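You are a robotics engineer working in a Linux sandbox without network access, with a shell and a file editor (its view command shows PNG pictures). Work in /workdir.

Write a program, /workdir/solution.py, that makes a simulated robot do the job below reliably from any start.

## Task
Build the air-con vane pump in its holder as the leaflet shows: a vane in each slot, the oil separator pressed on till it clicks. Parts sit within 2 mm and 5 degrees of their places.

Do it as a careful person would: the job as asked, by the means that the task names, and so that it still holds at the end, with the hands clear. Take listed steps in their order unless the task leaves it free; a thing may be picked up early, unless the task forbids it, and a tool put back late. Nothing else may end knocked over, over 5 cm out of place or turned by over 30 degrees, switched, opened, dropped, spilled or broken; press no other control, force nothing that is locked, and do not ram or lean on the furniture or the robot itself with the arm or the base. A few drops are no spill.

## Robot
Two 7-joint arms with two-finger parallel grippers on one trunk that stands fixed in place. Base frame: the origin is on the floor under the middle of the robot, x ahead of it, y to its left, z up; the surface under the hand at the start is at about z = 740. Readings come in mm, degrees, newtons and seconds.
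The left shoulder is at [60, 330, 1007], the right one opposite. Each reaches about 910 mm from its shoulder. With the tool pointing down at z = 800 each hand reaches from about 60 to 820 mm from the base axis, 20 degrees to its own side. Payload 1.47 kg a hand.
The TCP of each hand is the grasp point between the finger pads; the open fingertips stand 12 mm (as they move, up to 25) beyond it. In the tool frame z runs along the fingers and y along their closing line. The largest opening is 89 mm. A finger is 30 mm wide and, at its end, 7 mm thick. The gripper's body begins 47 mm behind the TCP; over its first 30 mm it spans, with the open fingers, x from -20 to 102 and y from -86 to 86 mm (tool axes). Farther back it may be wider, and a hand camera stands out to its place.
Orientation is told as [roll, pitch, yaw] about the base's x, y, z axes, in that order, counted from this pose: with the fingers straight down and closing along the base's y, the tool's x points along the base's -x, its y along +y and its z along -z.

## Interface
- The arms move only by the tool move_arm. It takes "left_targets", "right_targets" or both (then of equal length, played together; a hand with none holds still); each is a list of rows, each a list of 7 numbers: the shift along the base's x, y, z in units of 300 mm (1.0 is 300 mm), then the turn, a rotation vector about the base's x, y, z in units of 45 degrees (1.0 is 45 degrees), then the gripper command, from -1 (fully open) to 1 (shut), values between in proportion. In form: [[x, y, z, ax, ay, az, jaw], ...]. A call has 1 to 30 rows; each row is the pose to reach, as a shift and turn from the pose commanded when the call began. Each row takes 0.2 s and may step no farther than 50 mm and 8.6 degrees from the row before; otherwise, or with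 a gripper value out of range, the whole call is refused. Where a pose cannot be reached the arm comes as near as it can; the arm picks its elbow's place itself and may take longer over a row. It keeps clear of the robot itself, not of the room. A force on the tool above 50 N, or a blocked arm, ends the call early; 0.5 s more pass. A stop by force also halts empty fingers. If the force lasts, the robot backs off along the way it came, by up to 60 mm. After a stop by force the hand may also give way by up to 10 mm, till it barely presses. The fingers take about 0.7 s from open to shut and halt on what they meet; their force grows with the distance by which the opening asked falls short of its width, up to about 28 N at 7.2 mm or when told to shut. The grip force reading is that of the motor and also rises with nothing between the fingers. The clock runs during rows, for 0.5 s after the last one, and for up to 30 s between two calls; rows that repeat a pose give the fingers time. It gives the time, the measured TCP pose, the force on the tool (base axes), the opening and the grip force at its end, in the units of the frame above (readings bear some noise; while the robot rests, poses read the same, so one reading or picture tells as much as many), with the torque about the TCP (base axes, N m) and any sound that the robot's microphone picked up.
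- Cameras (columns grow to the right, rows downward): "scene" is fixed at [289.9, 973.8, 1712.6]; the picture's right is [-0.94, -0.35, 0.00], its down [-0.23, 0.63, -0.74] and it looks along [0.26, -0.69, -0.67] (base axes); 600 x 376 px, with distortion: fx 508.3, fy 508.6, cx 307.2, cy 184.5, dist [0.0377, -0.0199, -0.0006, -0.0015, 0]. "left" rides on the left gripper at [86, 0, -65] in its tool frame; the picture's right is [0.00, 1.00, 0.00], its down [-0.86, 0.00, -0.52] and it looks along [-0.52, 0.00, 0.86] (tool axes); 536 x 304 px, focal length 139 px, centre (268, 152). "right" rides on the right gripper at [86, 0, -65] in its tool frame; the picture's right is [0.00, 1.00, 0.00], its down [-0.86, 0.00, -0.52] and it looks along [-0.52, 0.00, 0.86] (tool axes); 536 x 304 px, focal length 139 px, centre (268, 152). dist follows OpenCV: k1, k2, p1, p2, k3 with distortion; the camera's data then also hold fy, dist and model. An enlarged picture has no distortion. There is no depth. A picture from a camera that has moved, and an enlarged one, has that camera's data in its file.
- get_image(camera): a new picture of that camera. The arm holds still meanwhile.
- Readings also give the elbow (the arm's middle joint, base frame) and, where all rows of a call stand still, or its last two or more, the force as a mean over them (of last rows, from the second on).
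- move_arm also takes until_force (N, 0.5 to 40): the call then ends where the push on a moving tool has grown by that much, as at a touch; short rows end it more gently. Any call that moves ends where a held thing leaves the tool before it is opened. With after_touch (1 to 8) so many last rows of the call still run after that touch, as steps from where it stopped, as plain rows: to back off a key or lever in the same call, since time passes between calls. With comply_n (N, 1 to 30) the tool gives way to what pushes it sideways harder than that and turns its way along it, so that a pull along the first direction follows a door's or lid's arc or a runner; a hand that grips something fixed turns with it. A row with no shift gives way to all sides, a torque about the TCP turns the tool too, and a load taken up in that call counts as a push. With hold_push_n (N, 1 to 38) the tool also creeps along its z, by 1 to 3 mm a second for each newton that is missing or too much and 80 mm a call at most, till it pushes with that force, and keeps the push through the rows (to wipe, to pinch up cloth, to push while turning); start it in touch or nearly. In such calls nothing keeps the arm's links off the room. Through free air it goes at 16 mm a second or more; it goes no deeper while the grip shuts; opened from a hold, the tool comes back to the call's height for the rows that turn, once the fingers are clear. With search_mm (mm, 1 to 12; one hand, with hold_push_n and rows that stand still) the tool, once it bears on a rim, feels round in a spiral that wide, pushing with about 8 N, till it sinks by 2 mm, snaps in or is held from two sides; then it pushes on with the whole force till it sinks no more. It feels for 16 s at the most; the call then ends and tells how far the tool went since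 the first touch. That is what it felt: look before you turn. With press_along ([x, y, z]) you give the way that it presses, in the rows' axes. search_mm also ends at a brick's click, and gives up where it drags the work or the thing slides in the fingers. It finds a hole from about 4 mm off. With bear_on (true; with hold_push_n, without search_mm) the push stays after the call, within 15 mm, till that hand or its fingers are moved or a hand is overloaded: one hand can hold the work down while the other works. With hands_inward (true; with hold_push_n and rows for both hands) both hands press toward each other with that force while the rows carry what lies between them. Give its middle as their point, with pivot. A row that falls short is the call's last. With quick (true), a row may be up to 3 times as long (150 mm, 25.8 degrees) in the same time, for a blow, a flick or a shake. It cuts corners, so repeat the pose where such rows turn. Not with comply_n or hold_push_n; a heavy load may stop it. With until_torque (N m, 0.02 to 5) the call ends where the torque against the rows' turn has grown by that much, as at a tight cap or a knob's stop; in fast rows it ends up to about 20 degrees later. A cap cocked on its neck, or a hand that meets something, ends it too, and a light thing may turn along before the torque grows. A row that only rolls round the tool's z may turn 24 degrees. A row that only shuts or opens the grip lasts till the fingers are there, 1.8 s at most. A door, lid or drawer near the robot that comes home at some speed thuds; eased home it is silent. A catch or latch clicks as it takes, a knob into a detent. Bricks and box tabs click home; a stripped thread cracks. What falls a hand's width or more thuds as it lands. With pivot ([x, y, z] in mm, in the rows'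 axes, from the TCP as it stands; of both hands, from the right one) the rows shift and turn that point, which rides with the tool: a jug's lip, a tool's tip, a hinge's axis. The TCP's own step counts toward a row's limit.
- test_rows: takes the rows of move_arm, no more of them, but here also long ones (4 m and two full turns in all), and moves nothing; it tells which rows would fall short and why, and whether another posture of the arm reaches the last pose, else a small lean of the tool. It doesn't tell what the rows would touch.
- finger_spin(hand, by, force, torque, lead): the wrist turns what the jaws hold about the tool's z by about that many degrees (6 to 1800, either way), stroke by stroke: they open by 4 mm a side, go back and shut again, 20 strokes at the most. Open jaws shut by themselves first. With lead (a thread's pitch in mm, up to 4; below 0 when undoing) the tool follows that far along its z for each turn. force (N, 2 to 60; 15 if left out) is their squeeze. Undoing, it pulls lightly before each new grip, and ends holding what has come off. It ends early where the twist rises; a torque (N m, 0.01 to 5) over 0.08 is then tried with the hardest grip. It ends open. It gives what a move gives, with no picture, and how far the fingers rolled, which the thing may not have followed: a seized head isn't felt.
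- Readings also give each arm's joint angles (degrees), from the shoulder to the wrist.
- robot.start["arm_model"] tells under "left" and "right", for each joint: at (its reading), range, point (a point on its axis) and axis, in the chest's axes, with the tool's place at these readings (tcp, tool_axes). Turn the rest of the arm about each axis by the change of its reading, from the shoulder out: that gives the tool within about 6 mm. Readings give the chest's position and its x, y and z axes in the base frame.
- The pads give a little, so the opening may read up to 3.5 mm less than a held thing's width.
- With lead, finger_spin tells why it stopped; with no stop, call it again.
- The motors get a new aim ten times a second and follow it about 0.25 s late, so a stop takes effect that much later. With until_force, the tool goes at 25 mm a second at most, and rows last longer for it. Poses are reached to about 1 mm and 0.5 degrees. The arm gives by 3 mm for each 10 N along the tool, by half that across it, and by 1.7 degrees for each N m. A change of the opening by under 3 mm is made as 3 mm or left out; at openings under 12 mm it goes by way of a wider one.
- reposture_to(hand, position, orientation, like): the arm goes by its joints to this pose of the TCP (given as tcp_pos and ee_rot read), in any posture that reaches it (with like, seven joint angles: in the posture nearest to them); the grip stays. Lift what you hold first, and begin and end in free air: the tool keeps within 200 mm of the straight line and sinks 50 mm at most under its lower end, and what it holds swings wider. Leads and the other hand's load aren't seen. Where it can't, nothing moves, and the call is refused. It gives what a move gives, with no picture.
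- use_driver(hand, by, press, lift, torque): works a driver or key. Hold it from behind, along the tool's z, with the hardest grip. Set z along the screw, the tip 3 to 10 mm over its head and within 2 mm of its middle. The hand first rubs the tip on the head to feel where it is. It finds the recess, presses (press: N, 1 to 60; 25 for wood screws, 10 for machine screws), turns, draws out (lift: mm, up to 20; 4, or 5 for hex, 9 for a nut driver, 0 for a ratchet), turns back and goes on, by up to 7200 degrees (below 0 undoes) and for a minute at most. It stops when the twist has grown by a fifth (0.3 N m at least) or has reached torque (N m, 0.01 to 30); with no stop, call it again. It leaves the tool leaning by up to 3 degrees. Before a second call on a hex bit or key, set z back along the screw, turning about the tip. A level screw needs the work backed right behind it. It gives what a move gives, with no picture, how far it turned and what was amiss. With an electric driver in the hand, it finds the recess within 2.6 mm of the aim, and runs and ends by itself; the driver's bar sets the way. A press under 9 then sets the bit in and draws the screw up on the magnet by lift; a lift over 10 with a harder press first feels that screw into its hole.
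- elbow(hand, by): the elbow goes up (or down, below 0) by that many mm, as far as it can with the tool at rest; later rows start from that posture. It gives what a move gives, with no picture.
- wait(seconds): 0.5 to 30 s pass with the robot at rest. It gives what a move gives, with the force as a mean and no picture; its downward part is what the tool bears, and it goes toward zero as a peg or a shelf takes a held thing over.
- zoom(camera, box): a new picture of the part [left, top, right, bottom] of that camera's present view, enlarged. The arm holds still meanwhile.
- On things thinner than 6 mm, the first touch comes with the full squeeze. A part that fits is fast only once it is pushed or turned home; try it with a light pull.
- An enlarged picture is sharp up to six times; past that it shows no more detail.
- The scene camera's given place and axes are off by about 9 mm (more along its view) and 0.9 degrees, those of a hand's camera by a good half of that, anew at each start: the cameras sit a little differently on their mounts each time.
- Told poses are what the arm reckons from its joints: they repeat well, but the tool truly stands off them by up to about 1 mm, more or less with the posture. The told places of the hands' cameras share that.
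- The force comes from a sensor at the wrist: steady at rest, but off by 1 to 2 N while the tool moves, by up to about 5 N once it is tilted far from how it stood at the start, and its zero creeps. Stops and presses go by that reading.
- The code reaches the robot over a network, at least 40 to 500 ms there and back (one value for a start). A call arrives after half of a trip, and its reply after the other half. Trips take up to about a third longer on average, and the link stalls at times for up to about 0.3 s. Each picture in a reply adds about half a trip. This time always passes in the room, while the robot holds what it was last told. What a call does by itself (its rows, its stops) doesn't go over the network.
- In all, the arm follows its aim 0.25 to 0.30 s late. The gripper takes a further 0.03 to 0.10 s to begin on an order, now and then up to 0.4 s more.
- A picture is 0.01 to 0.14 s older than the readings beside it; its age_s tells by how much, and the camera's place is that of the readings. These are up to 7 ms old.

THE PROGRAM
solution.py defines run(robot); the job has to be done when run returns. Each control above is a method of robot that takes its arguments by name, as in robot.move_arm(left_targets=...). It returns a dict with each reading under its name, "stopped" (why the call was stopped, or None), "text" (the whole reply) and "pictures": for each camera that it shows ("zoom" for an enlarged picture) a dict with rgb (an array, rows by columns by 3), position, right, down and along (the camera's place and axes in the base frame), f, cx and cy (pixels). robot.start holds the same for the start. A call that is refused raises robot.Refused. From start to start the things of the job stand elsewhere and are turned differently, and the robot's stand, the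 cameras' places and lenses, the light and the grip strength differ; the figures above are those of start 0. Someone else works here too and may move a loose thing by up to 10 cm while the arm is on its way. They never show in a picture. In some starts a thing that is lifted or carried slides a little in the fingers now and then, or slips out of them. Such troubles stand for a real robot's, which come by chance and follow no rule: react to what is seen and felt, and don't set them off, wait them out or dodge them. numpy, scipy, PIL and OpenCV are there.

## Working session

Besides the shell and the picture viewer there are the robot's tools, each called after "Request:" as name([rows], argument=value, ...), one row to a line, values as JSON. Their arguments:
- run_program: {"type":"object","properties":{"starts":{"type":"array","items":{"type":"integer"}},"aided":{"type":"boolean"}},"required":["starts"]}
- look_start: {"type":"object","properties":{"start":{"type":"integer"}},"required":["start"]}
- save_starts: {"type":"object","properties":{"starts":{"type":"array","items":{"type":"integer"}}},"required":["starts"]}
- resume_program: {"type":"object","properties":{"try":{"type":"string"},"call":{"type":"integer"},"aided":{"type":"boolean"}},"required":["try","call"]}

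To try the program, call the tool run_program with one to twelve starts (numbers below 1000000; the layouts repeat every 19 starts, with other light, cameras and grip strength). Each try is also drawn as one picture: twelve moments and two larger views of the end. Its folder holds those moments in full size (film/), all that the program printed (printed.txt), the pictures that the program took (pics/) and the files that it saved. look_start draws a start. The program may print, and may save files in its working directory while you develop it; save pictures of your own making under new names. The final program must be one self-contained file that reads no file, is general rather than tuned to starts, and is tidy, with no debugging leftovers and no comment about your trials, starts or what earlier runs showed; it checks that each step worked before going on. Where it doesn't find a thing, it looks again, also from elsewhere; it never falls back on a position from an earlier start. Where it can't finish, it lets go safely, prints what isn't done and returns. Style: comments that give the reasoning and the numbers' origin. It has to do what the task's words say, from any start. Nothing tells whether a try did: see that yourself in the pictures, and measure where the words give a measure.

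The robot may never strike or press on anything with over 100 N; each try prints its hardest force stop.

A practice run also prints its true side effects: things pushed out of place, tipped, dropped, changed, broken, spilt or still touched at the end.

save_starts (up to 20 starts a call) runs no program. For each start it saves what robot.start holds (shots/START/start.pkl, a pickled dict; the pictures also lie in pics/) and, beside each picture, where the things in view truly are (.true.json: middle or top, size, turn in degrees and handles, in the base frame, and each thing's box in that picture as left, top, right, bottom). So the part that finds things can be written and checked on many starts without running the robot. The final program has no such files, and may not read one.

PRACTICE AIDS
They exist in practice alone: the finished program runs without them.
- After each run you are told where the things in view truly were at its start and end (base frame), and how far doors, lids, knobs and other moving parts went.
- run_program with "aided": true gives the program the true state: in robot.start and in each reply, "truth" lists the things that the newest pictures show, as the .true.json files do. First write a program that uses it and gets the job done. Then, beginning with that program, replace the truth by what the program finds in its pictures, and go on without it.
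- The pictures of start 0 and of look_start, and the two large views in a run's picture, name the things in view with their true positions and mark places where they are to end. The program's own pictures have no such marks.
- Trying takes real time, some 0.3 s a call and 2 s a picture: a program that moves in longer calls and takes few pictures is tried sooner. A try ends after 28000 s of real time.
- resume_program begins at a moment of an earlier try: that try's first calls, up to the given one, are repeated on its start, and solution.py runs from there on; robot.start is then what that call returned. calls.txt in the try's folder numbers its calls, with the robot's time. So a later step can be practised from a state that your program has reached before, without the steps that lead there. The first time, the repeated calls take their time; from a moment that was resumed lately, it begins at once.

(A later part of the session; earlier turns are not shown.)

View /workdir/dev/a.png

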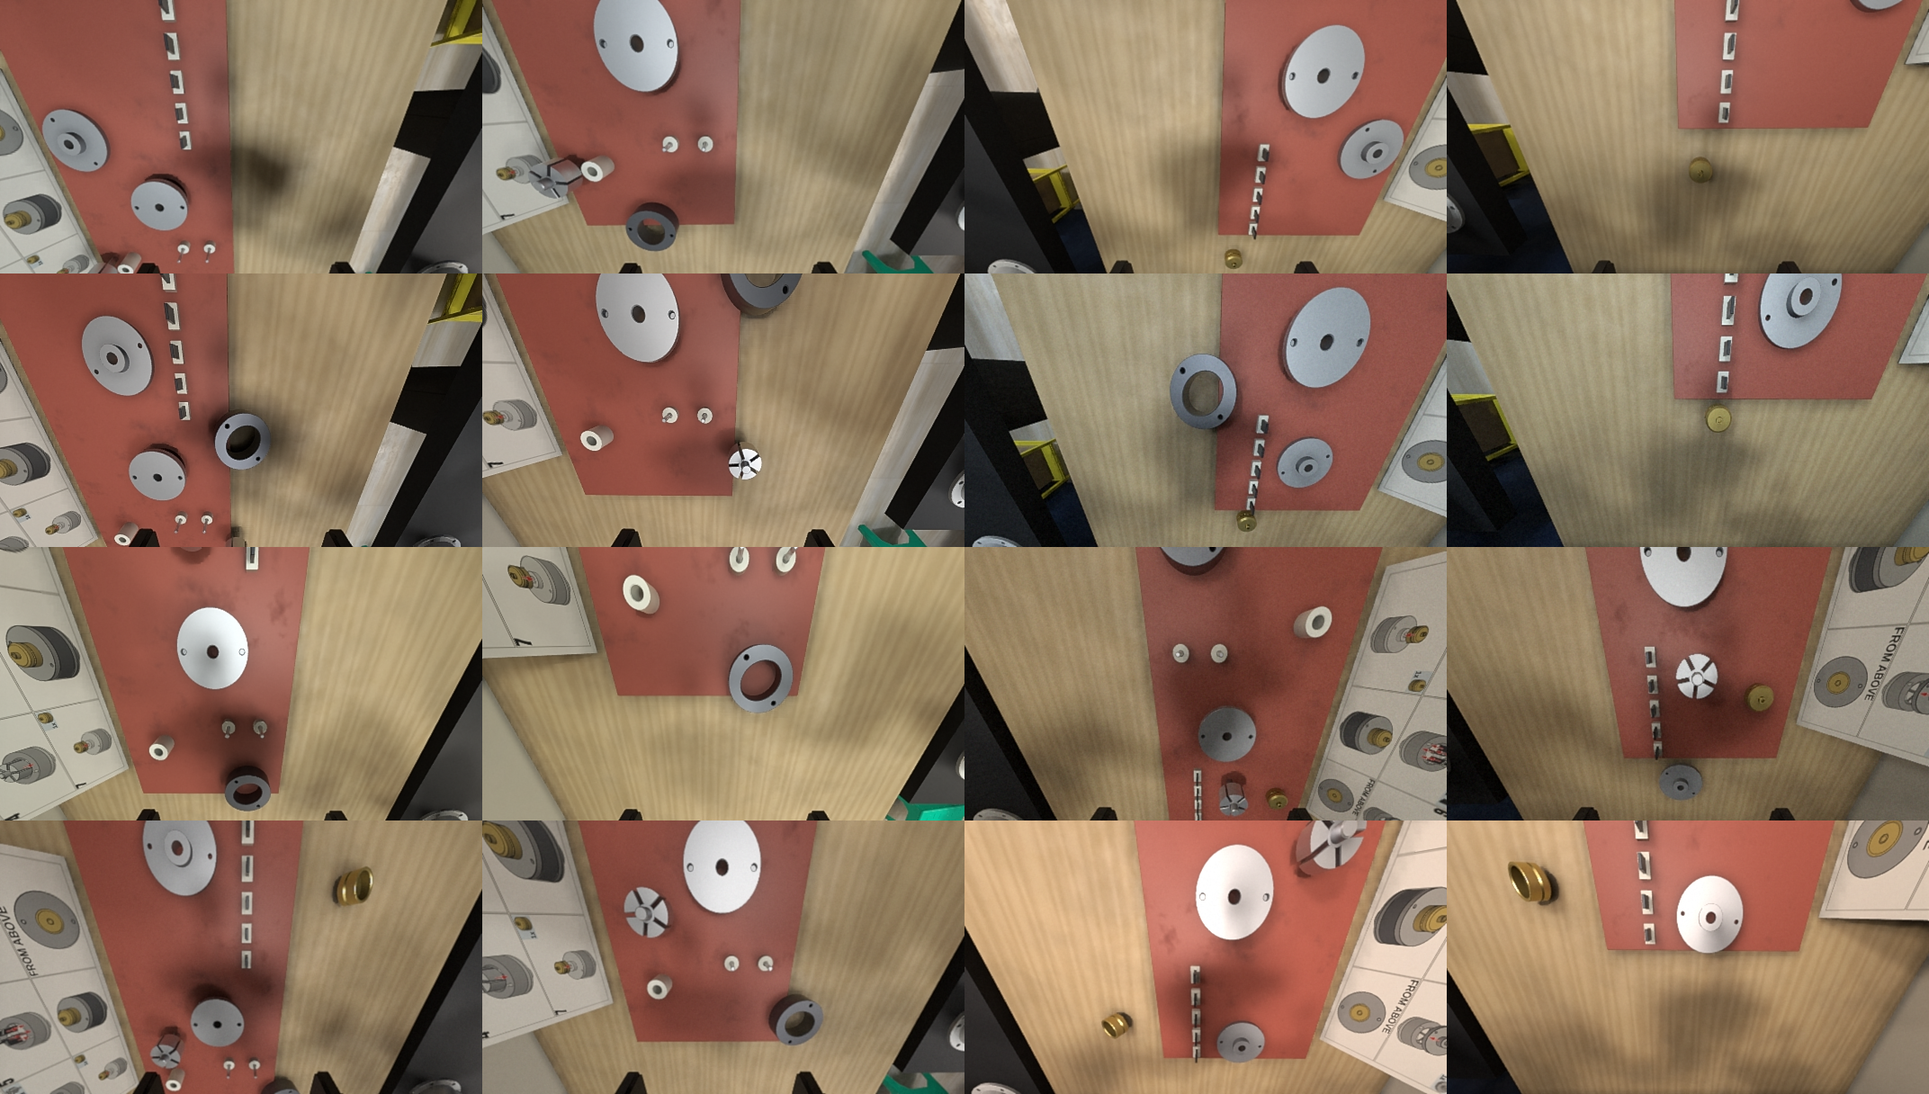

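```bash
cd /workdir && ls -la . src dev runs && cat src/a_geometry.py
```

```text
.:
total 68
drwxr-xr-x  8 agent agent  4096 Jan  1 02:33 .
drwxr-xr-x 22 root  root   4096 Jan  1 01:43 ..
drwxr-xr-x  2 agent agent  4096 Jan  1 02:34 dev
drwxr-xr-x  2 agent agent  4096 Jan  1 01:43 pics
drwxr-xr-x 17 agent agent  4096 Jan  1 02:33 runs
drwxr-xr-x 21 agent agent  4096 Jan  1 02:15 shots
-rw-r--r--  1 agent agent 29610 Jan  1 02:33 solution.py
drwxr-xr-x  2 agent agent  4096 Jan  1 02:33 src
drwxr-xr-x  3 agent agent  4096 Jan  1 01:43 start0

dev:
total 12720
drwxr-xr-x 2 agent agent    4096 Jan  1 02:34 .
drwxr-xr-x 8 agent agent    4096 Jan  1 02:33 ..
-rw-r--r-- 1 agent agent 2732789 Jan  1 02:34 a.png
-rw-r--r-- 1 agent agent 2744666 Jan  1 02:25 b.png
-rw-r--r-- 1 agent agent    2349 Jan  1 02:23 base0.py
-rw-r--r-- 1 agent agent 1750200 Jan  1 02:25 c.png
-rw-r--r-- 1 agent agent     282 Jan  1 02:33 dbg0.py
-rw-r--r-- 1 agent agent    1399 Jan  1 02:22 e1.py
-rw-r--r-- 1 agent agent    2050 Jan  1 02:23 e2.py
-rw-r--r-- 1 agent agent     565 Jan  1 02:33 e3.py
-rw-r--r-- 1 agent agent     550 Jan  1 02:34 fk.py
-rw-r--r-- 1 agent agent    3188 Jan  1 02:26 geo0.py
-rw-r--r-- 1 agent agent     985 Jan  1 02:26 m1.py
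-rw-r--r-- 1 agent agent    2214 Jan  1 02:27 m2.py
-rw-r--r-- 1 agent agent    2100 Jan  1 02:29 m3.py
-rw-r--r-- 1 agent agent     224 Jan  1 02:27 mm.npy
-rw-r--r-- 1 agent agent     547 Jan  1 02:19 mont.py
-rw-r--r-- 1 agent agent     248 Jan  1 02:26 mr.npy
-rw-r--r-- 1 agent agent 2776240 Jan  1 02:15 scenes0.png
-rw-r--r-- 1 agent agent 2590333 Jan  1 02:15 scenes1.png
-rw-r--r-- 1 agent agent  354148 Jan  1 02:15 scenes2.png

runs:
total 68
drwxr-xr-x 17 agent agent 4096 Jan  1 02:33 .
drwxr-xr-x  8 agent agent 4096 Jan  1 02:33 ..
drwxr-xr-x  4 agent agent 4096 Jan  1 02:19 002_start3
drwxr-xr-x  4 agent agent 4096 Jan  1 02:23 003_start8
drwxr-xr-x  4 agent agent 4096 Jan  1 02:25 004_start8
drwxr-xr-x  4 agent agent 4096 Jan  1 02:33 005_start20
drwxr-xr-x  4 agent agent 4096 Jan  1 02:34 005_start21
drwxr-xr-x  4 agent agent 4096 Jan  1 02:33 005_start22
drwxr-xr-x  4 agent agent 4096 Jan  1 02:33 005_start23
drwxr-xr-x  4 agent agent 4096 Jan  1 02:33 005_start24
drwxr-xr-x  4 agent agent 4096 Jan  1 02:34 005_start26
drwxr-xr-x  4 agent agent 4096 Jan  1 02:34 005_start30
drwxr-xr-x  4 agent agent 4096 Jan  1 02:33 005_start31
drwxr-xr-x  4 agent agent 4096 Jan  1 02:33 005_start32
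drwxr-xr-x  4 agent agent 4096 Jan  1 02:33 005_start34
drwxr-xr-x  4 agent agent 4096 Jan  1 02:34 005_start35
drwxr-xr-x  4 agent agent 4096 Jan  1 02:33 005_start36

src:
total 44
drwxr-xr-x 2 agent agent  4096 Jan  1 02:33 .
drwxr-xr-x 8 agent agent  4096 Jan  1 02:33 ..
-rw-r--r-- 1 agent agent 12792 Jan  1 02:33 a_geometry.py
-rw-r--r-- 1 agent agent 10110 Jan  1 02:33 b_vision.py
-rw-r--r-- 1 agent agent  5861 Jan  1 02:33 c_arm.py
"""Builds the air-con vane pump in its holder, in the order of the leaflet:
two dowel pins, cylinder, rotor, five vanes, rear plate, oil separator.

Every part goes through the same cycle: find it, measure its pose by fitting the edges of its
model to enlarged pictures of a hand camera, choose a hand and a grasp that suit both its present
and its final place, measure it again in the fingers, feel it home, and look whether it sits.

Lengths are in mm, angles in degrees, forces in N. A pose is a 4 x 4 matrix. The sizes of the
parts, the board and the gripper were measured in rectified pictures of the hand cameras.
"""
import itertools

import cv2
import numpy as np
from scipy import ndimage
from scipy.spatial.transform import Rotation

UP = np.array([0.0, 0.0, 1.0])


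class Trouble(Exception):
    """A step didn't work; the caller may try it another way."""


# ------------------------------------------------------------------------------------------------
# Poses
# ------------------------------------------------------------------------------------------------

def rot(vector):
    """Rotation matrix of a rotation vector."""
    return cv2.Rodrigues(np.radians(np.asarray(vector, float)))[0]


def rot_vector(matrix):
    return np.degrees(Rotation.from_matrix(matrix[:3, :3]).as_rotvec())


def pose(place=(0, 0, 0), axes=None):
    result = np.eye(4)
    result[:3, 3] = place
    if axes is not None:
        result[:3, :3] = axes
    return result


def spun(angle):
    """Pose that is only turned about z."""
    return pose(axes=rot([0, 0, angle]))


def inverse(frame):
    return pose(-frame[:3, :3].T @ frame[:3, 3], frame[:3, :3].T)


def apply(frame, points):
    return np.asarray(points, float) @ frame[:3, :3].T + frame[:3, 3]


def shifted(frame, shift):
    return pose(frame[:3, 3] + shift, frame[:3, :3])


def raised(frame, height):
    return shifted(frame, height * UP)


def nudged(frame, change, about=(0, 0, 0)):
    """The frame shifted by change[:3] and turned by change[3:] about one of its own points."""
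    pivot, axes = apply(frame, about), rot(change[3:6]) @ frame[:3, :3]
    return pose(pivot + change[:3] - axes @ about, axes)


def length(vector):
    return float(np.linalg.norm(vector))


def unit(vectors):
    vectors = np.asarray(vectors, float)
    return vectors / np.maximum(np.linalg.norm(vectors, axis=-1, keepdims=True), 1e-9)


def heading(angle):
    return np.array([np.cos(np.radians(angle)), np.sin(np.radians(angle)), 0.0])


def bearing(vector):
    return float(np.degrees(np.arctan2(vector[1], vector[0])))


def angle_between(first, second):
    return float(np.degrees(np.arccos(np.clip(unit(first) @ unit(second), -1, 1))))


def swing(first, second):
    """Rotation vector of the shortest turn from one direction to another."""
    return unit(np.cross(first, second)) * angle_between(first, second)


def wrapped(angle, period=360.0):
    return (angle + period / 2) % period - period / 2


# ------------------------------------------------------------------------------------------------
# Models: solids (for what hides or touches what) and edges (for fitting to pictures)
# ------------------------------------------------------------------------------------------------

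class Round:
    """Upright round or oval cylinder."""

    def __init__(self, radius, bottom, top, at=(0, 0), radius_y=None):
        self.radius, self.bottom, self.top, self.at = radius, bottom, top, np.array(at, float)
        self.radius_y = radius_y or radius

    def distance(self, points):
        x, y = points[..., 0] - self.at[0], points[..., 1] - self.at[1]
        across = np.hypot(x, y * (self.radius / self.radius_y)) - self.radius
        along = np.maximum(self.bottom - points[..., 2], points[..., 2] - self.top)
        return np.where((across > 0) & (along > 0), np.hypot(across, along), np.maximum(across, along))


class Box:
    def __init__(self, x, y, z, frame=None):
        self.low, self.high = np.sort(np.array([x, y, z], float), axis=1).T
        self.frame = np.eye(4) if frame is None else frame

    def distance(self, points):
        local = apply(inverse(self.frame), points)
        out = np.maximum(self.low - local, local - self.high)
        return np.linalg.norm(np.maximum(out, 0), axis=-1) + np.minimum(out.max(axis=-1), 0)

    def corners(self):
        return apply(self.frame, list(itertools.product(*zip(self.low, self.high))))

    def edges(self, step):
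        corners = self.corners()
        return np.vstack([segment(corners[i], corners[i | bit], step)
                          for i in range(8) for bit in (1, 2, 4) if not i & bit])


def circle(radius, z, at=(0, 0), radius_y=None, step=1.6):
    """Samples of a level edge: rows of a point and the edge's direction there."""
    radius_y = radius_y or radius
    t = np.linspace(0, 2 * np.pi, max(20, int(2 * np.pi * radius / step)), endpoint=False)
    points = np.c_[at[0] + radius * np.cos(t), at[1] + radius_y * np.sin(t), np.full(len(t), z)]
    return np.c_[points, unit(np.c_[-radius * np.sin(t), radius_y * np.cos(t), 0 * t])]


def segment(start, end, step=1.2):
    start, end = np.array(start, float), np.array(end, float)
    count = max(3, int(length(end - start) / step))
    points = start + np.outer((np.arange(count) + 0.5) / count, end - start)
    return np.c_[points, np.tile(unit(end - start), (count, 1))]


def moved_edges(frame, edges):
    return np.c_[apply(frame, edges[:, :3]), edges[:, 3:] @ frame[:3, :3].T]


class Shape:
    """A rigid thing. `marks` are the edges that tell its turn about z, which repeats every
    `period` degrees; the outline of each of the `walls` depends on where it is seen from."""

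    def __init__(self, solids, hollows=(), edges=(), marks=(), walls=(), period=None):
        self.solids, self.hollows, self.walls, self.period = solids, hollows, walls, period
        self.plain = np.vstack([np.empty((0, 6)), *edges])
        self.marks = np.vstack([np.empty((0, 6)), *marks])
        self.points = np.vstack([self.plain, self.marks])[:, :3]
        self.middle = (self.points.min(axis=0) + self.points.max(axis=0)) / 2
        self.size = float(np.linalg.norm(self.points - self.middle, axis=1).max())

    def distance(self, points):
        result = np.min([solid.distance(points) for solid in self.solids], axis=0)
        for hollow in self.hollows:
            result = np.maximum(result, -hollow.distance(points))
        return result

    def edges(self, eye, kind="all"):
        if kind == "marks":
            return self.marks
        rows = [self.plain, self.marks] if kind == "all" else [self.plain]
        for wall in self.walls:
            to_eye = eye[:2] - wall.at
            if length(to_eye) > 2 * wall.radius:
                aside = np.degrees(np.arccos(wall.radius / length(to_eye)))
                for sign in (-1, 1):
                    foot = np.r_[wall.at, 0] + wall.radius * heading(bearing(to_eye) + sign * aside)
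                    rows.append(segment(foot + (wall.bottom + 1) * UP, foot + (wall.top - 1) * UP))
        return np.vstack(rows)


# The pump's frame lies in the middle of the front head's top face. Its x runs through the two
# pin holes, away from the robot. Each part's own frame lies in the middle of its underside.
BOARD_Z, TABLE_Z = -46.0, -58.0
BOARD_X, BOARD_Y = (-120.0, 180.0), (-275.0, 275.0)
PIN_HOLES = [(38.0, 0.0), (-38.0, 0.0)]
PIN_CUPS = [(-15.0, 115.0), (-70.0, 115.0)]
VANE_BLOCKS = [(-50.0, -100.0 - 38.0 * k) for k in range(5)]
SPARE_STAND = (100.0, 170.0)
SLOT_ANGLES = [72.0 * k for k in range(5)]


def countersunk(radius, z, at=(0, 0), chamfer=0.9):
    return np.vstack([circle(radius + chamfer, z, at), circle(radius, z - chamfer, at)])


def rotor_marks():
    """Each of the five slots is 4.5 wide, 5.7 at its chamfered mouth."""
    rows = []
    for angle, side in itertools.product(SLOT_ANGLES, (-1, 1)):
        slot = [segment([9.5, side * 2.85, 76], [24.5, side * 2.85, 76]),
                segment([9.5, side * 2.25, 75.4], [24.5, side * 2.25, 75.4]),
                segment([24.9, side * 2.25, 41], [24.9, side * 2.25, 75], 3)]
        rows.append(moved_edges(spun(angle), np.vstack(slot)))
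    return rows


HEAD = Shape(
    [Round(46, -16, 0), Round(35, BOARD_Z, -16)],
    [Round(7.2, -50, 5)] + [Round(3.2, -10, 5, at) for at in PIN_HOLES],
    edges=[circle(46, -0.4), countersunk(7.2, 0)],
    marks=[countersunk(3.2, 0, at) for at in PIN_HOLES], period=180)
PIN = Shape(
    [Round(3, 0, 54)],
    edges=[circle(2.3, 54), circle(3, 53.2), circle(3, 0.8), circle(2.3, 0)], walls=[Round(3, 0, 54)])
CYLINDER = Shape(
    [Round(46, 0, 36)],
    [Round(25.6, -5, 41, radius_y=30.3)] + [Round(3.2, -5, 41, at) for at in PIN_HOLES],
    edges=[circle(45.7, 35.9), circle(46, 0.4, step=3)],
    marks=[circle(26.0, 36, radius_y=30.7)] + [countersunk(3.2, 36, at, 0.7) for at in PIN_HOLES],
    walls=[Round(46, 0, 36)], period=180)
ROTOR = Shape(
    [Round(7, 0, 94), Round(25, 40, 76)],
    [Box((9.4, 30), (-2.3, 2.3), (35, 80), spun(angle)) for angle in SLOT_ANGLES],
    edges=[circle(25, 76, step=1.2), circle(25, 40, step=2), circle(5.8, 94), circle(7, 92.8), circle(7, 1.2)],
    marks=rotor_marks(), walls=[Round(7, 0, 40), Round(25, 40, 76), Round(7, 76, 94)], period=72)
VANE_BOX = Box((-7.5, 7.5), (-2, 2), (0, 35.5))
VANE = Shape([VANE_BOX], edges=[VANE_BOX.edges(0.9)])
PLATE = Shape(
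    [Round(46, 0, 12), Round(16, 12, 26)],
    [Round(7.2, -5, 31)] + [Round(3.2, -5, 31, at) for at in PIN_HOLES],
    edges=[circle(45.8, 11.8), circle(46, 0.4, step=3), circle(15.8, 25.9), circle(16, 12), circle(7.1, 26)],
    marks=[circle(3.0, 12, at) for at in PIN_HOLES], walls=[Round(46, 0, 12), Round(16, 12, 26)], period=180)
SEPARATOR = Shape(
    [Round(20, 0, 25), Round(17, 25, 28), Round(5, 28, 36)],
    [Round(16.2, -5, 14), Round(3, 30, 41)],
    edges=[circle(20, 0.3), circle(16.5, 0), circle(20, 25), circle(17, 28), circle(4.9, 35.9), circle(3, 36)],
    walls=[Round(20, 0, 25), Round(5, 28, 36)])
CUP = Shape([Round(11.5, 0, 16)], [Round(3.5, 0, 21)], edges=[circle(11.5, 16, step=1)])
BLOCK_BOX = Box((-13.1, 13.1), (-7.1, 7.1), (0, 10))
BLOCK = Shape([BLOCK_BOX], [Box((-8, 8), (-2.5, 2.5), (0, 15))], edges=[BLOCK_BOX.edges(1.2)])
STAND = Shape([Round(15, 0, 40)], edges=[circle(15, 40), circle(15, 0)])
BOARD_BOX = Box(BOARD_X, BOARD_Y, (TABLE_Z, BOARD_Z))
BOARD = Shape([BOARD_BOX], edges=[BOARD_BOX.edges(6)])
# The leaflet leans back from just behind the board.
LEAFLET_BOX = Box((0, 60), (-190, 190), (0, 340), pose([188, 0, TABLE_Z], rot([0, 38, 0])))
LEAFLET = Shape([LEAFLET_BOX], edges=[LEAFLET_BOX.edges(15)])


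class Thing:
    def __init__(self, name, shape, frame=None):
        self.name, self.shape, self.pose = name, shape, frame

    def middle(self):
        return apply(self.pose, self.shape.middle)

    def points(self):
        return apply(self.pose, self.shape.points)

    def distance(self, points):
        return self.shape.distance(apply(inverse(self.pose), points))


# The gripper, in the tool frame.
WIDEST = 88.8


def fingertip(gap):
    """How far the fingertips stand beyond the TCP. They ride on links of 55 mm, which point
    straight ahead at an opening of 18 mm (found by touching the table)."""
    return 25.2 - 55 + np.sqrt(55 ** 2 - ((gap - 18) / 2) ** 2)


def gripper_boxes(gap):
    tip, boxes = fingertip(gap), []
    for side in (-1, 1):
        for half_width, outer, back, front in ((15, 7, 40, 0), (8, 14, 40, 7), (15, 22, 56, 38),
                                               (9, 32, 70, 50), (9, 44, 100, 57)):
            boxes.append(Box((-half_width, half_width), (side * gap / 2, side * (gap / 2 + outer)),
                             (tip - back, tip - front)))
    body = Box((-34, 34), (-55, 55), (-160, -46))
    back_box = Box((-64, -34), (-25, 25), (-128, -78))
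    wrist = Box((-48, 48), (-48, 48), (-290, -160))
    camera = Box((34, 115), (-22, 22), (-125, -54))
    return boxes + [body, back_box, wrist, camera]


def gripper(tool, gap):
    boxes = gripper_boxes(gap)
    outline = [np.c_[box.corners(), np.zeros((8, 3))] for box in boxes]
    outline += [boxes[0].edges(5), boxes[5].edges(5)]
    return Thing("gripper", Shape(boxes, edges=outline), tool)


def clearance(mover, things, enough=30.0):
    """Least distance between one thing and some others; from `enough` on it isn't told exactly."""
    least, own = enough, mover.points()
    low, high = own.min(axis=0) - enough, own.max(axis=0) + enough
    for thing in things:
        theirs = thing.points()
        if (theirs.min(axis=0) > high).any() or (theirs.max(axis=0) < low).any():
            continue
        least = min(least, thing.distance(own).min(), mover.distance(theirs[::2]).min())
    return least
```

```bash
cd /workdir && cat src/b_vision.py src/c_arm.py dev/dbg0.py dev/e3.py dev/fk.py dev/mont.py
```

```text
# ------------------------------------------------------------------------------------------------
# Measuring poses in pictures
# ------------------------------------------------------------------------------------------------

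# A hand camera's nominal place on the tool; its true place is measured at the start.
NOMINAL_MOUNT = pose([86.3, 0, -64.6], rot([0, -31.15, 0]) @ rot([0, 0, 90]))
PICTURE, FOCAL = np.array([536.0, 304.0]), 138.8
RAY_STEPS = np.cumsum(np.minimum(0.9 * 1.13 ** np.arange(52), 3.0))


class View:
    """A picture of a hand camera, with the tool's pose and opening at that moment."""

    def __init__(self, picture, arm):
        self.rgb, self.f = picture["rgb"], picture["f"]
        self.centre = np.array([picture["cx"], picture["cy"]]) - 0.5
        self.arm, self.gap = arm, arm.gap
        # The camera's axes are told more finely than the tool's angles.
        axes = Rotation.from_matrix(np.c_[picture["right"], picture["down"], picture["along"]])
        self.tool = pose(arm.tool[:3, 3], axes.as_matrix() @ NOMINAL_MOUNT[:3, :3].T)
        # On a log scale an edge is as strong in the shade as in the light.
        self.tone = np.log(cv2.GaussianBlur(self.rgb.astype(np.float32), (0, 0), 0.7) + 25)
        self.slopes = [cv2.Sobel(self.tone, cv2.CV_32F, *order) / 8 for order in ((1, 0), (0, 1))]
        self.grain = max(float(np.median(np.linalg.norm(self.slopes[0], axis=2))), 0.006)
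        self.edge_maps = {}

    def camera(self):
        return self.tool @ self.arm.mount

    def pixels(self, seen):
        """Columns and rows of points that are given in the camera's frame."""
        return self.centre + self.f * seen[..., :2] / np.maximum(seen[..., 2:], 1.0)

    def project(self, points):
        return self.pixels(apply(inverse(self.camera()), points))

    def inside(self, pixels, border=4):
        return ((pixels > border) & (pixels < PICTURE - 1 - border)).all(axis=-1)

    def edge_map(self, tolerance):
        """For eight directions: whether an edge of that direction lies near each pixel."""
        if tolerance not in self.edge_maps:
            across = [heading(22.5 * k) for k in range(8)]
            slope = np.array([np.linalg.norm(self.slopes[0] * n[0] + self.slopes[1] * n[1], axis=2)
                              for n in across], np.float32)
            strength = slope ** 2 / (slope ** 2 + (5 * self.grain) ** 2) * (slope / (slope.max(axis=0) + 1e-6)) ** 6
            self.edge_maps[tolerance] = ndimage.gaussian_filter(
                ndimage.maximum_filter(strength, (1, tolerance, tolerance)), (0, tolerance / 3, tolerance / 3))
        return self.edge_maps[tolerance]

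    def nearest_edges(self, pixels, normals, reach):
        """Looks along each normal for the picture's edge: how far off it is, and how clear."""
        steps = np.arange(-reach - 2, reach + 2.01, 0.5)
        line = pixels[:, None] + steps[None, :, None] * normals[:, None]
        along = normals[:, None, ::-1] * [1, -1]
        profile = 0
        for aside in (-1.5, 0, 1.5):
            where = (line + aside * along).astype(np.float32)
            profile = profile + cv2.remap(self.tone, where[..., 0], where[..., 1], cv2.INTER_LINEAR,
                                          borderMode=cv2.BORDER_REPLICATE)
        slope = np.linalg.norm(ndimage.gaussian_filter1d(profile, 1.2, axis=1, order=1), axis=2) * 2 / 3
        clear = slope ** 2 / (slope ** 2 + (4 * self.grain) ** 2)
        peak = np.zeros(slope.shape, bool)
        peak[:, 3:-3] = (slope[:, 3:-3] >= slope[:, 2:-4]) & (slope[:, 3:-3] > slope[:, 4:-2])
        merit = peak * clear * slope ** 0.3 * np.exp(-0.5 * (steps / reach) ** 2)
        row, best = np.arange(len(pixels)), np.clip(merit.argmax(axis=1), 1, len(steps) - 2)
        before, at, after = (slope[row, best + k] for k in (-1, 0, 1))
        offset = steps[best] + np.clip(0.25 * (before - after) / np.minimum(before - 2 * at + after, -1e-9), -0.5, 0.5)
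        return offset, peak[row, best] * clear[row, best]


def hidden(eye, points, things):
    """Which of the points can't be seen from the eye: each ray is walked through the solids."""
    result = np.zeros(len(points), bool)
    if not len(points):
        return result
    rays = points[:, None] + unit(eye - points)[:, None] * RAY_STEPS[None, :, None]
    rays[RAY_STEPS > np.linalg.norm(eye - points, axis=1)[:, None] - 45] = 1e4
    for thing in things:
        near = (np.linalg.norm(rays - thing.middle(), axis=2) < thing.shape.size + 2) & ~result[:, None]
        if near.any():
            result[np.nonzero(near)[0][thing.distance(rays[near]) < -0.3]] = True
    return result


def visible_edges(view, thing, others=(), kind="all", most=700):
    """The thing's edges, in its own frame, that the view should show."""
    eye = view.camera()[:3, 3]
    edges = thing.shape.edges(apply(inverse(thing.pose), eye), kind)
    edges = edges[::1 + len(edges) // most]
    edges = edges[view.inside(view.project(apply(thing.pose, edges[:, :3])))]
    blockers = [thing, gripper(view.tool, view.gap), *others]
    return edges[~hidden(eye, apply(thing.pose, edges[:, :3]), blockers)]


def edge_normals(view, seen_from, edges):
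    pixels = view.pixels(apply(seen_from, edges[:, :3]))
    along = unit(view.pixels(apply(seen_from, edges[:, :3] + 0.1 * edges[:, 3:])) - pixels)
    return pixels, along[:, ::-1] * [1, -1]


def edge_score(view, frame, edges, shifts, tolerance):
    """For each shift of the frame: the sum of the picture's edge strength along these edges."""
    if not len(edges):
        return np.zeros(len(shifts))
    normals = edge_normals(view, inverse(view.camera()) @ frame, edges)[1]
    direction = np.round(np.degrees(np.arctan2(normals[:, 1], normals[:, 0])) / 22.5).astype(int) % 8
    pixels = view.project(apply(frame, edges[:, :3])[None] + shifts[:, None])
    column, row = np.moveaxis(np.clip(np.round(pixels), 0, PICTURE - 1).astype(int), -1, 0)
    return (view.edge_map(tolerance)[direction, row, column] * view.inside(pixels)).sum(axis=1)


def scan(views, shape, frames, span, others=(), kind="plain", step=1.5):
    """Slides each frame over a level square; gives (score, best place) for each, best first."""
    ticks = np.arange(-(span // step), span // step + 1) * step
    shifts = np.array([(x, y, 0) for x in ticks for y in ticks])
    found = []
    for frame in frames:
        total, count = np.zeros(len(shifts)), 0
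        for view in views:
            edges = visible_edges(view, Thing("", shape, frame), others, kind, most=300)
            scale = view.f / length(apply(frame, shape.middle) - view.camera()[:3, 3])
            total += edge_score(view, frame, edges, shifts, 1 + 2 * max(1, int(round(0.6 * step * scale))))
            count += len(edges)
        found.append((total.max() / (count + 10), shifted(frame, shifts[total.argmax()])))
    return sorted(found, key=lambda entry: -entry[0])


def best_turn(views, shape, frame, others=()):
    """The frame, turned about its z till the shape's marks lie on edges."""
    if not shape.period:
        return frame
    turns = [frame @ spun(angle) for angle in np.arange(0, shape.period, 2.5)]
    return scan(views, shape, turns, 0, others, "marks", step=1.0)[0][1]


def fit_edges(terms, sigma, reaches):
    """Least squares on the distances between model edges and picture edges.

    Each term is (view, edges, function from the unknowns to the model's pose in the camera's
    frame). The unknowns start at 0 and are expected within sigma. The search for edges narrows
    by `reaches` (pixels). Gives the unknowns and the share of the edges that the pictures confirm."""
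    sigma = np.array(sigma, float)
    x, free = np.zeros(len(sigma)), np.nonzero(sigma)[0]
    terms = [term for term in terms if len(term[1]) > 5]
    if not terms:
        return x, 0.0
    for reach in reaches:
        found = []
        for view, edges, place in terms:
            pixels, normals = edge_normals(view, place(x), edges)
            offset, clear = view.nearest_edges(pixels, normals, reach)
            found.append((pixels + offset[:, None] * normals, normals, clear * view.inside(pixels)))
        clear = np.concatenate([entry[2] for entry in found])

        def misses(values):
            return np.concatenate([((view.pixels(apply(place(values), edges[:, :3])) - goal) * normals).sum(axis=1)
                                   for (view, edges, place), (goal, normals, _) in zip(terms, found)])

        miss = misses(x)
        slopes = np.zeros((len(miss), len(free)))
        for column, index in enumerate(free):
            slopes[:, column] = (misses(x + 0.01 * np.eye(len(x))[index]) - miss) / 0.01
        for _ in range(4):
            # Neighbouring samples err alike, so each counts only in part against the expectation.
            weight = 0.3 * clear / (1 + (miss / (0.4 * reach)) ** 2) ** 2
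            step = -np.linalg.solve(slopes.T @ (slopes * weight[:, None]) + np.diag(sigma[free] ** -2),
                                    slopes.T @ (weight * miss) + x[free] / sigma[free] ** 2)
            x[free] += step
            miss = miss + slopes @ step
    return x, float(np.mean(clear * (np.abs(miss) < 1.0)))


def refine(views, things, sigma, others=(), reaches=(6, 4, 3, 2, 1.5, 1.5), axes=None):
    """Moves the things, as one body, onto their edges. sigma holds three shifts and three turns,
    along `axes` (the base's unless given). Gives the first thing's new pose and the confirmed share."""
    first, axes = things[0], np.eye(3) if axes is None else axes

    def moved(x):
        return nudged(first.pose, np.r_[axes @ x[:3], axes @ x[3:]], first.shape.middle)

    terms = []
    for view, thing in itertools.product(views, things):
        edges = visible_edges(view, thing, [*others, *(other for other in things if other is not thing)])
        edges = moved_edges(inverse(first.pose) @ thing.pose, edges)
        terms.append((view, edges, lambda x, to_camera=inverse(view.camera()): to_camera @ moved(x)))
    x, share = fit_edges(terms, sigma, reaches)
    return moved(x), share


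# ------------------------------------------------------------------------------------------------
# One arm
# ------------------------------------------------------------------------------------------------

FINGERS_DOWN = np.diag([-1.0, 1.0, -1.0])
# From the arm model: shoulder to wrist is 649 mm when stretched, and the wrist lies 247 mm
# behind the TCP and 76 mm beside the tool's axis.
ARM_LENGTH, WRIST_BACK, WRIST_ASIDE = 649.0, 247.0, 76.0
# The last joint has 350 degrees, counted from where the camera faces the shoulder.
WRIST_TURN = 335.0


def tool_axes(yaw, lean=(0, 0, 0)):
    return rot(lean) @ rot([0, 0, yaw]) @ FINGERS_DOWN


def lean_and_yaw(tool):
    lean = swing(-UP, tool[:3, 2])
    return lean, bearing(-(rot(-lean) @ tool[:3, 0]))


class Arm:
    def __init__(self, robot, side):
        self.robot, self.side, self.sign = robot, side, 1 if side == "left" else -1
        self.shoulder = np.array([60.0, 330.0 * self.sign, 1007.0])
        self.mount = NOMINAL_MOUNT
        self.held, self.grasp = None, None
        self.read(robot.start)
        self.aim, self.jaw = self.tool, 1 - 2 * min(self.gap / WIDEST, 1)

    def read(self, reply):
        def value(name):
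            return np.array(reply[f"{self.side}_{name}"], float)

        angles = Rotation.from_euler("xyz", value("ee_rot"), degrees=True).as_matrix()
        self.tool = pose(value("tcp_pos"), angles @ FINGERS_DOWN)
        self.force, self.torque = value("force"), value("wrist_torque")
        self.gap, self.joints = float(value("finger_gap")), value("joint angles")
        self.text, self.stopped = reply["text"], reply["stopped"]
        if self.held:
            self.held.pose = self.tool @ self.grasp

    def rest(self, seconds=0.5):
        self.read(self.robot.wait(seconds=seconds))

    # What the arm can reach

    def azimuth(self, tool):
        return bearing(apply(tool, [0, 0, -WRIST_BACK]) - self.shoulder)

    def wrist_turn(self, tool):
        return self.sign * (lean_and_yaw(tool)[1] - self.azimuth(tool)) % 360

    def spare_reach(self, tool):
        local = apply(inverse(tool), self.shoulder)
        return ARM_LENGTH - np.hypot(length(local[:2]) - WRIST_ASIDE, local[2] + WRIST_BACK)

    def reaches(self, tool, spare=10.0):
        return self.spare_reach(tool) > spare and self.wrist_turn(tool) < WRIST_TURN

    # Moving

    def play(self, frames, **options):
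        """Sends tool poses as rows; tells whether all of them were carried out."""
        for first in range(0, len(frames), 20):
            start, part = self.aim, frames[first:first + 20]
            rows = [[*((frame[:3, 3] - start[:3, 3]) / 300), *(rot_vector(frame @ inverse(start)) / 45), self.jaw]
                    for frame in part]
            self.read(self.robot.move_arm(**{f"{self.side}_targets": np.array(rows).tolist()}, **options))
            self.aim = part[-1]
            off = length(self.aim[:3, 3] - self.tool[:3, 3]) - 0.35 * length(self.force)
            if self.stopped or off > 3 or length(rot_vector(self.aim @ inverse(self.tool))) > 3:
                self.aim = self.tool
                return False
        return True

    def straight(self, goal, step=25.0, **options):
        shift, turn = goal[:3, 3] - self.aim[:3, 3], rot_vector(goal @ inverse(self.aim))
        count = int(max(length(shift) / step, length(turn) / 6)) + 1
        return self.play([nudged(self.aim, np.r_[shift, turn] * (k + 1) / count) for k in range(count)], **options)

    def settle(self, goal, within=0.3):
        """Takes out what the joints' friction leaves of a move's error."""
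        for _ in range(3):
            self.aim = self.tool
            if length(goal[:3, 3] - self.tool[:3, 3]) < within and length(rot_vector(goal @ inverse(self.tool))) < 0.35:
                break
            self.straight(goal)
        self.aim = goal

    def sweep(self, start, goal):
        """Poses from start to goal that go round the gap in the last joint's range."""
        (lean_0, yaw_0), (lean_1, _) = lean_and_yaw(start), lean_and_yaw(goal)
        turned = self.wrist_turn(start)
        turned += 360 * round((self.joints[6] + 175 - turned) / 360)
        turn = self.sign * (self.wrist_turn(goal) - turned) + wrapped(self.azimuth(goal) - self.azimuth(start))
        shift = goal[:3, 3] - start[:3, 3]
        # A row may go 50 mm and 8.6 degrees; the first and last two are shorter, to spare the grip.
        count = int(max(length(shift) / 42, (abs(turn) + length(lean_1 - lean_0)) / 8.2)) + 1
        paces = np.array([0.35, 0.7] + [1.0] * max(count - 2, 0) + [0.7, 0.35])
        return [pose(start[:3, 3] + shift * share, tool_axes(yaw_0 + turn * share, lean_0 + (lean_1 - lean_0) * share))
                for share in np.cumsum(paces) / paces.sum()]

    def open_to(self, gap):
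        jaw = 1 - 2 * gap / WIDEST
        if jaw != self.jaw:
            self.jaw = jaw
            self.play([self.aim])

    # Looking

    def look(self, points=None, margin=0.0, box=None):
        """An enlarged picture of these points and `margin` mm around them, or of a box of pixels."""
        self.rest()
        if box is None:
            seen = apply(inverse(self.tool @ self.mount), points)
            depth = np.maximum(seen[:, 2:], 20)
            pixels, around = PICTURE / 2 + FOCAL * seen[:, :2] / depth, FOCAL * margin / depth
            low, high = (pixels - around).min(axis=0), (pixels + around).max(axis=0)
            # Enlarged pictures gain detail up to six times.
            half = PICTURE / 2 * np.clip(((high - low) / PICTURE).max(), 1 / 6, 0.9)
            middle = np.clip((low + high) / 2, half, PICTURE - half)
            box = [*(middle - half), *(middle + half)]
        reply = self.robot.zoom(camera=self.side, box=[float(edge) for edge in box])
        return View(reply["pictures"]["zoom"], self)

import pickle,time
np.set_printoptions(precision=2,suppress=True,linewidth=200)
LOG=[]
_vi=View.__init__
def _vinit(s,picture,arm):
    _vi(s,picture,arm);s.idx=len(LOG)
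    LOG.append(dict(pic=picture,side=arm.side,tool=arm.tool,gap=arm.gap,mount=arm.mount))
View.__init__=_vinit
def run(robot):
    arms=[Arm(robot,'left'),Arm(robot,'right')]
    def go(a,T):
        ok=a.play(a.sweep(a.aim,T));print(a.side,ok,a.tool[:3,3],a.joints,round(a.wrist_turn(a.tool)),round(a.spare_reach(a.tool)),'' if ok else a.text[-250:])
    park=lambda a:pose([330,a.sign*400,1050],tool_axes(a.sign*90))
    go(arms[1],park(arms[1]))
    for a in arms:
        for x,y in [(560,20),(600,230)]:
            go(a,pose([x,a.sign*y,1030],tool_axes(a.sign*90)))
            a.look(box=[100,0,436,190])
        go(a,park(a))
    pickle.dump(LOG,open('log.pkl','wb'))
import pickle,numpy as np,cv2
np.set_printoptions(precision=1,suppress=True,linewidth=200)
def rot(v): return cv2.Rodrigues(np.radians(np.asarray(v,float)))[0]
M=pickle.load(open('/workdir/shots/0/start.pkl','rb'))['arm_model']
def fk(side,q):
    m=M[side];R=np.eye(3);t=np.zeros(3);pts=[];ax=[]
    for p,a,q0,qq in zip(m['point'],m['axis'],m['at'],q):
        p=R@np.array(p)+t;a=R@np.array(a);pts.append(p+[0,0,1007]);ax.append(a)
        r=rot(a*(qq-q0));R=r@R;t=r@(t-p)+p
    return np.array(pts),np.array(ax),R@np.array(m['tcp'])+t+[0,0,1007]
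import sys
from PIL import Image
def mont(files,out,cols=3,scale=1):
    ims=[Image.open(f).convert('RGB') if isinstance(f,str) else Image.fromarray(f) for f in files]
    w=max(i.width for i in ims);h=max(i.height for i in ims)
    rows=(len(ims)+cols-1)//cols
    W=Image.new('RGB',(w*cols,h*rows))
    for j,im in enumerate(ims): W.paste(im,(w*(j%cols),h*(j//cols)))
    if scale!=1: W=W.resize((int(W.width*scale),int(W.height*scale)),Image.LANCZOS)
    W.save(out)
if __name__=='__main__':
    mont(sys.argv[3:],sys.argv[1],int(sys.argv[2]))
```

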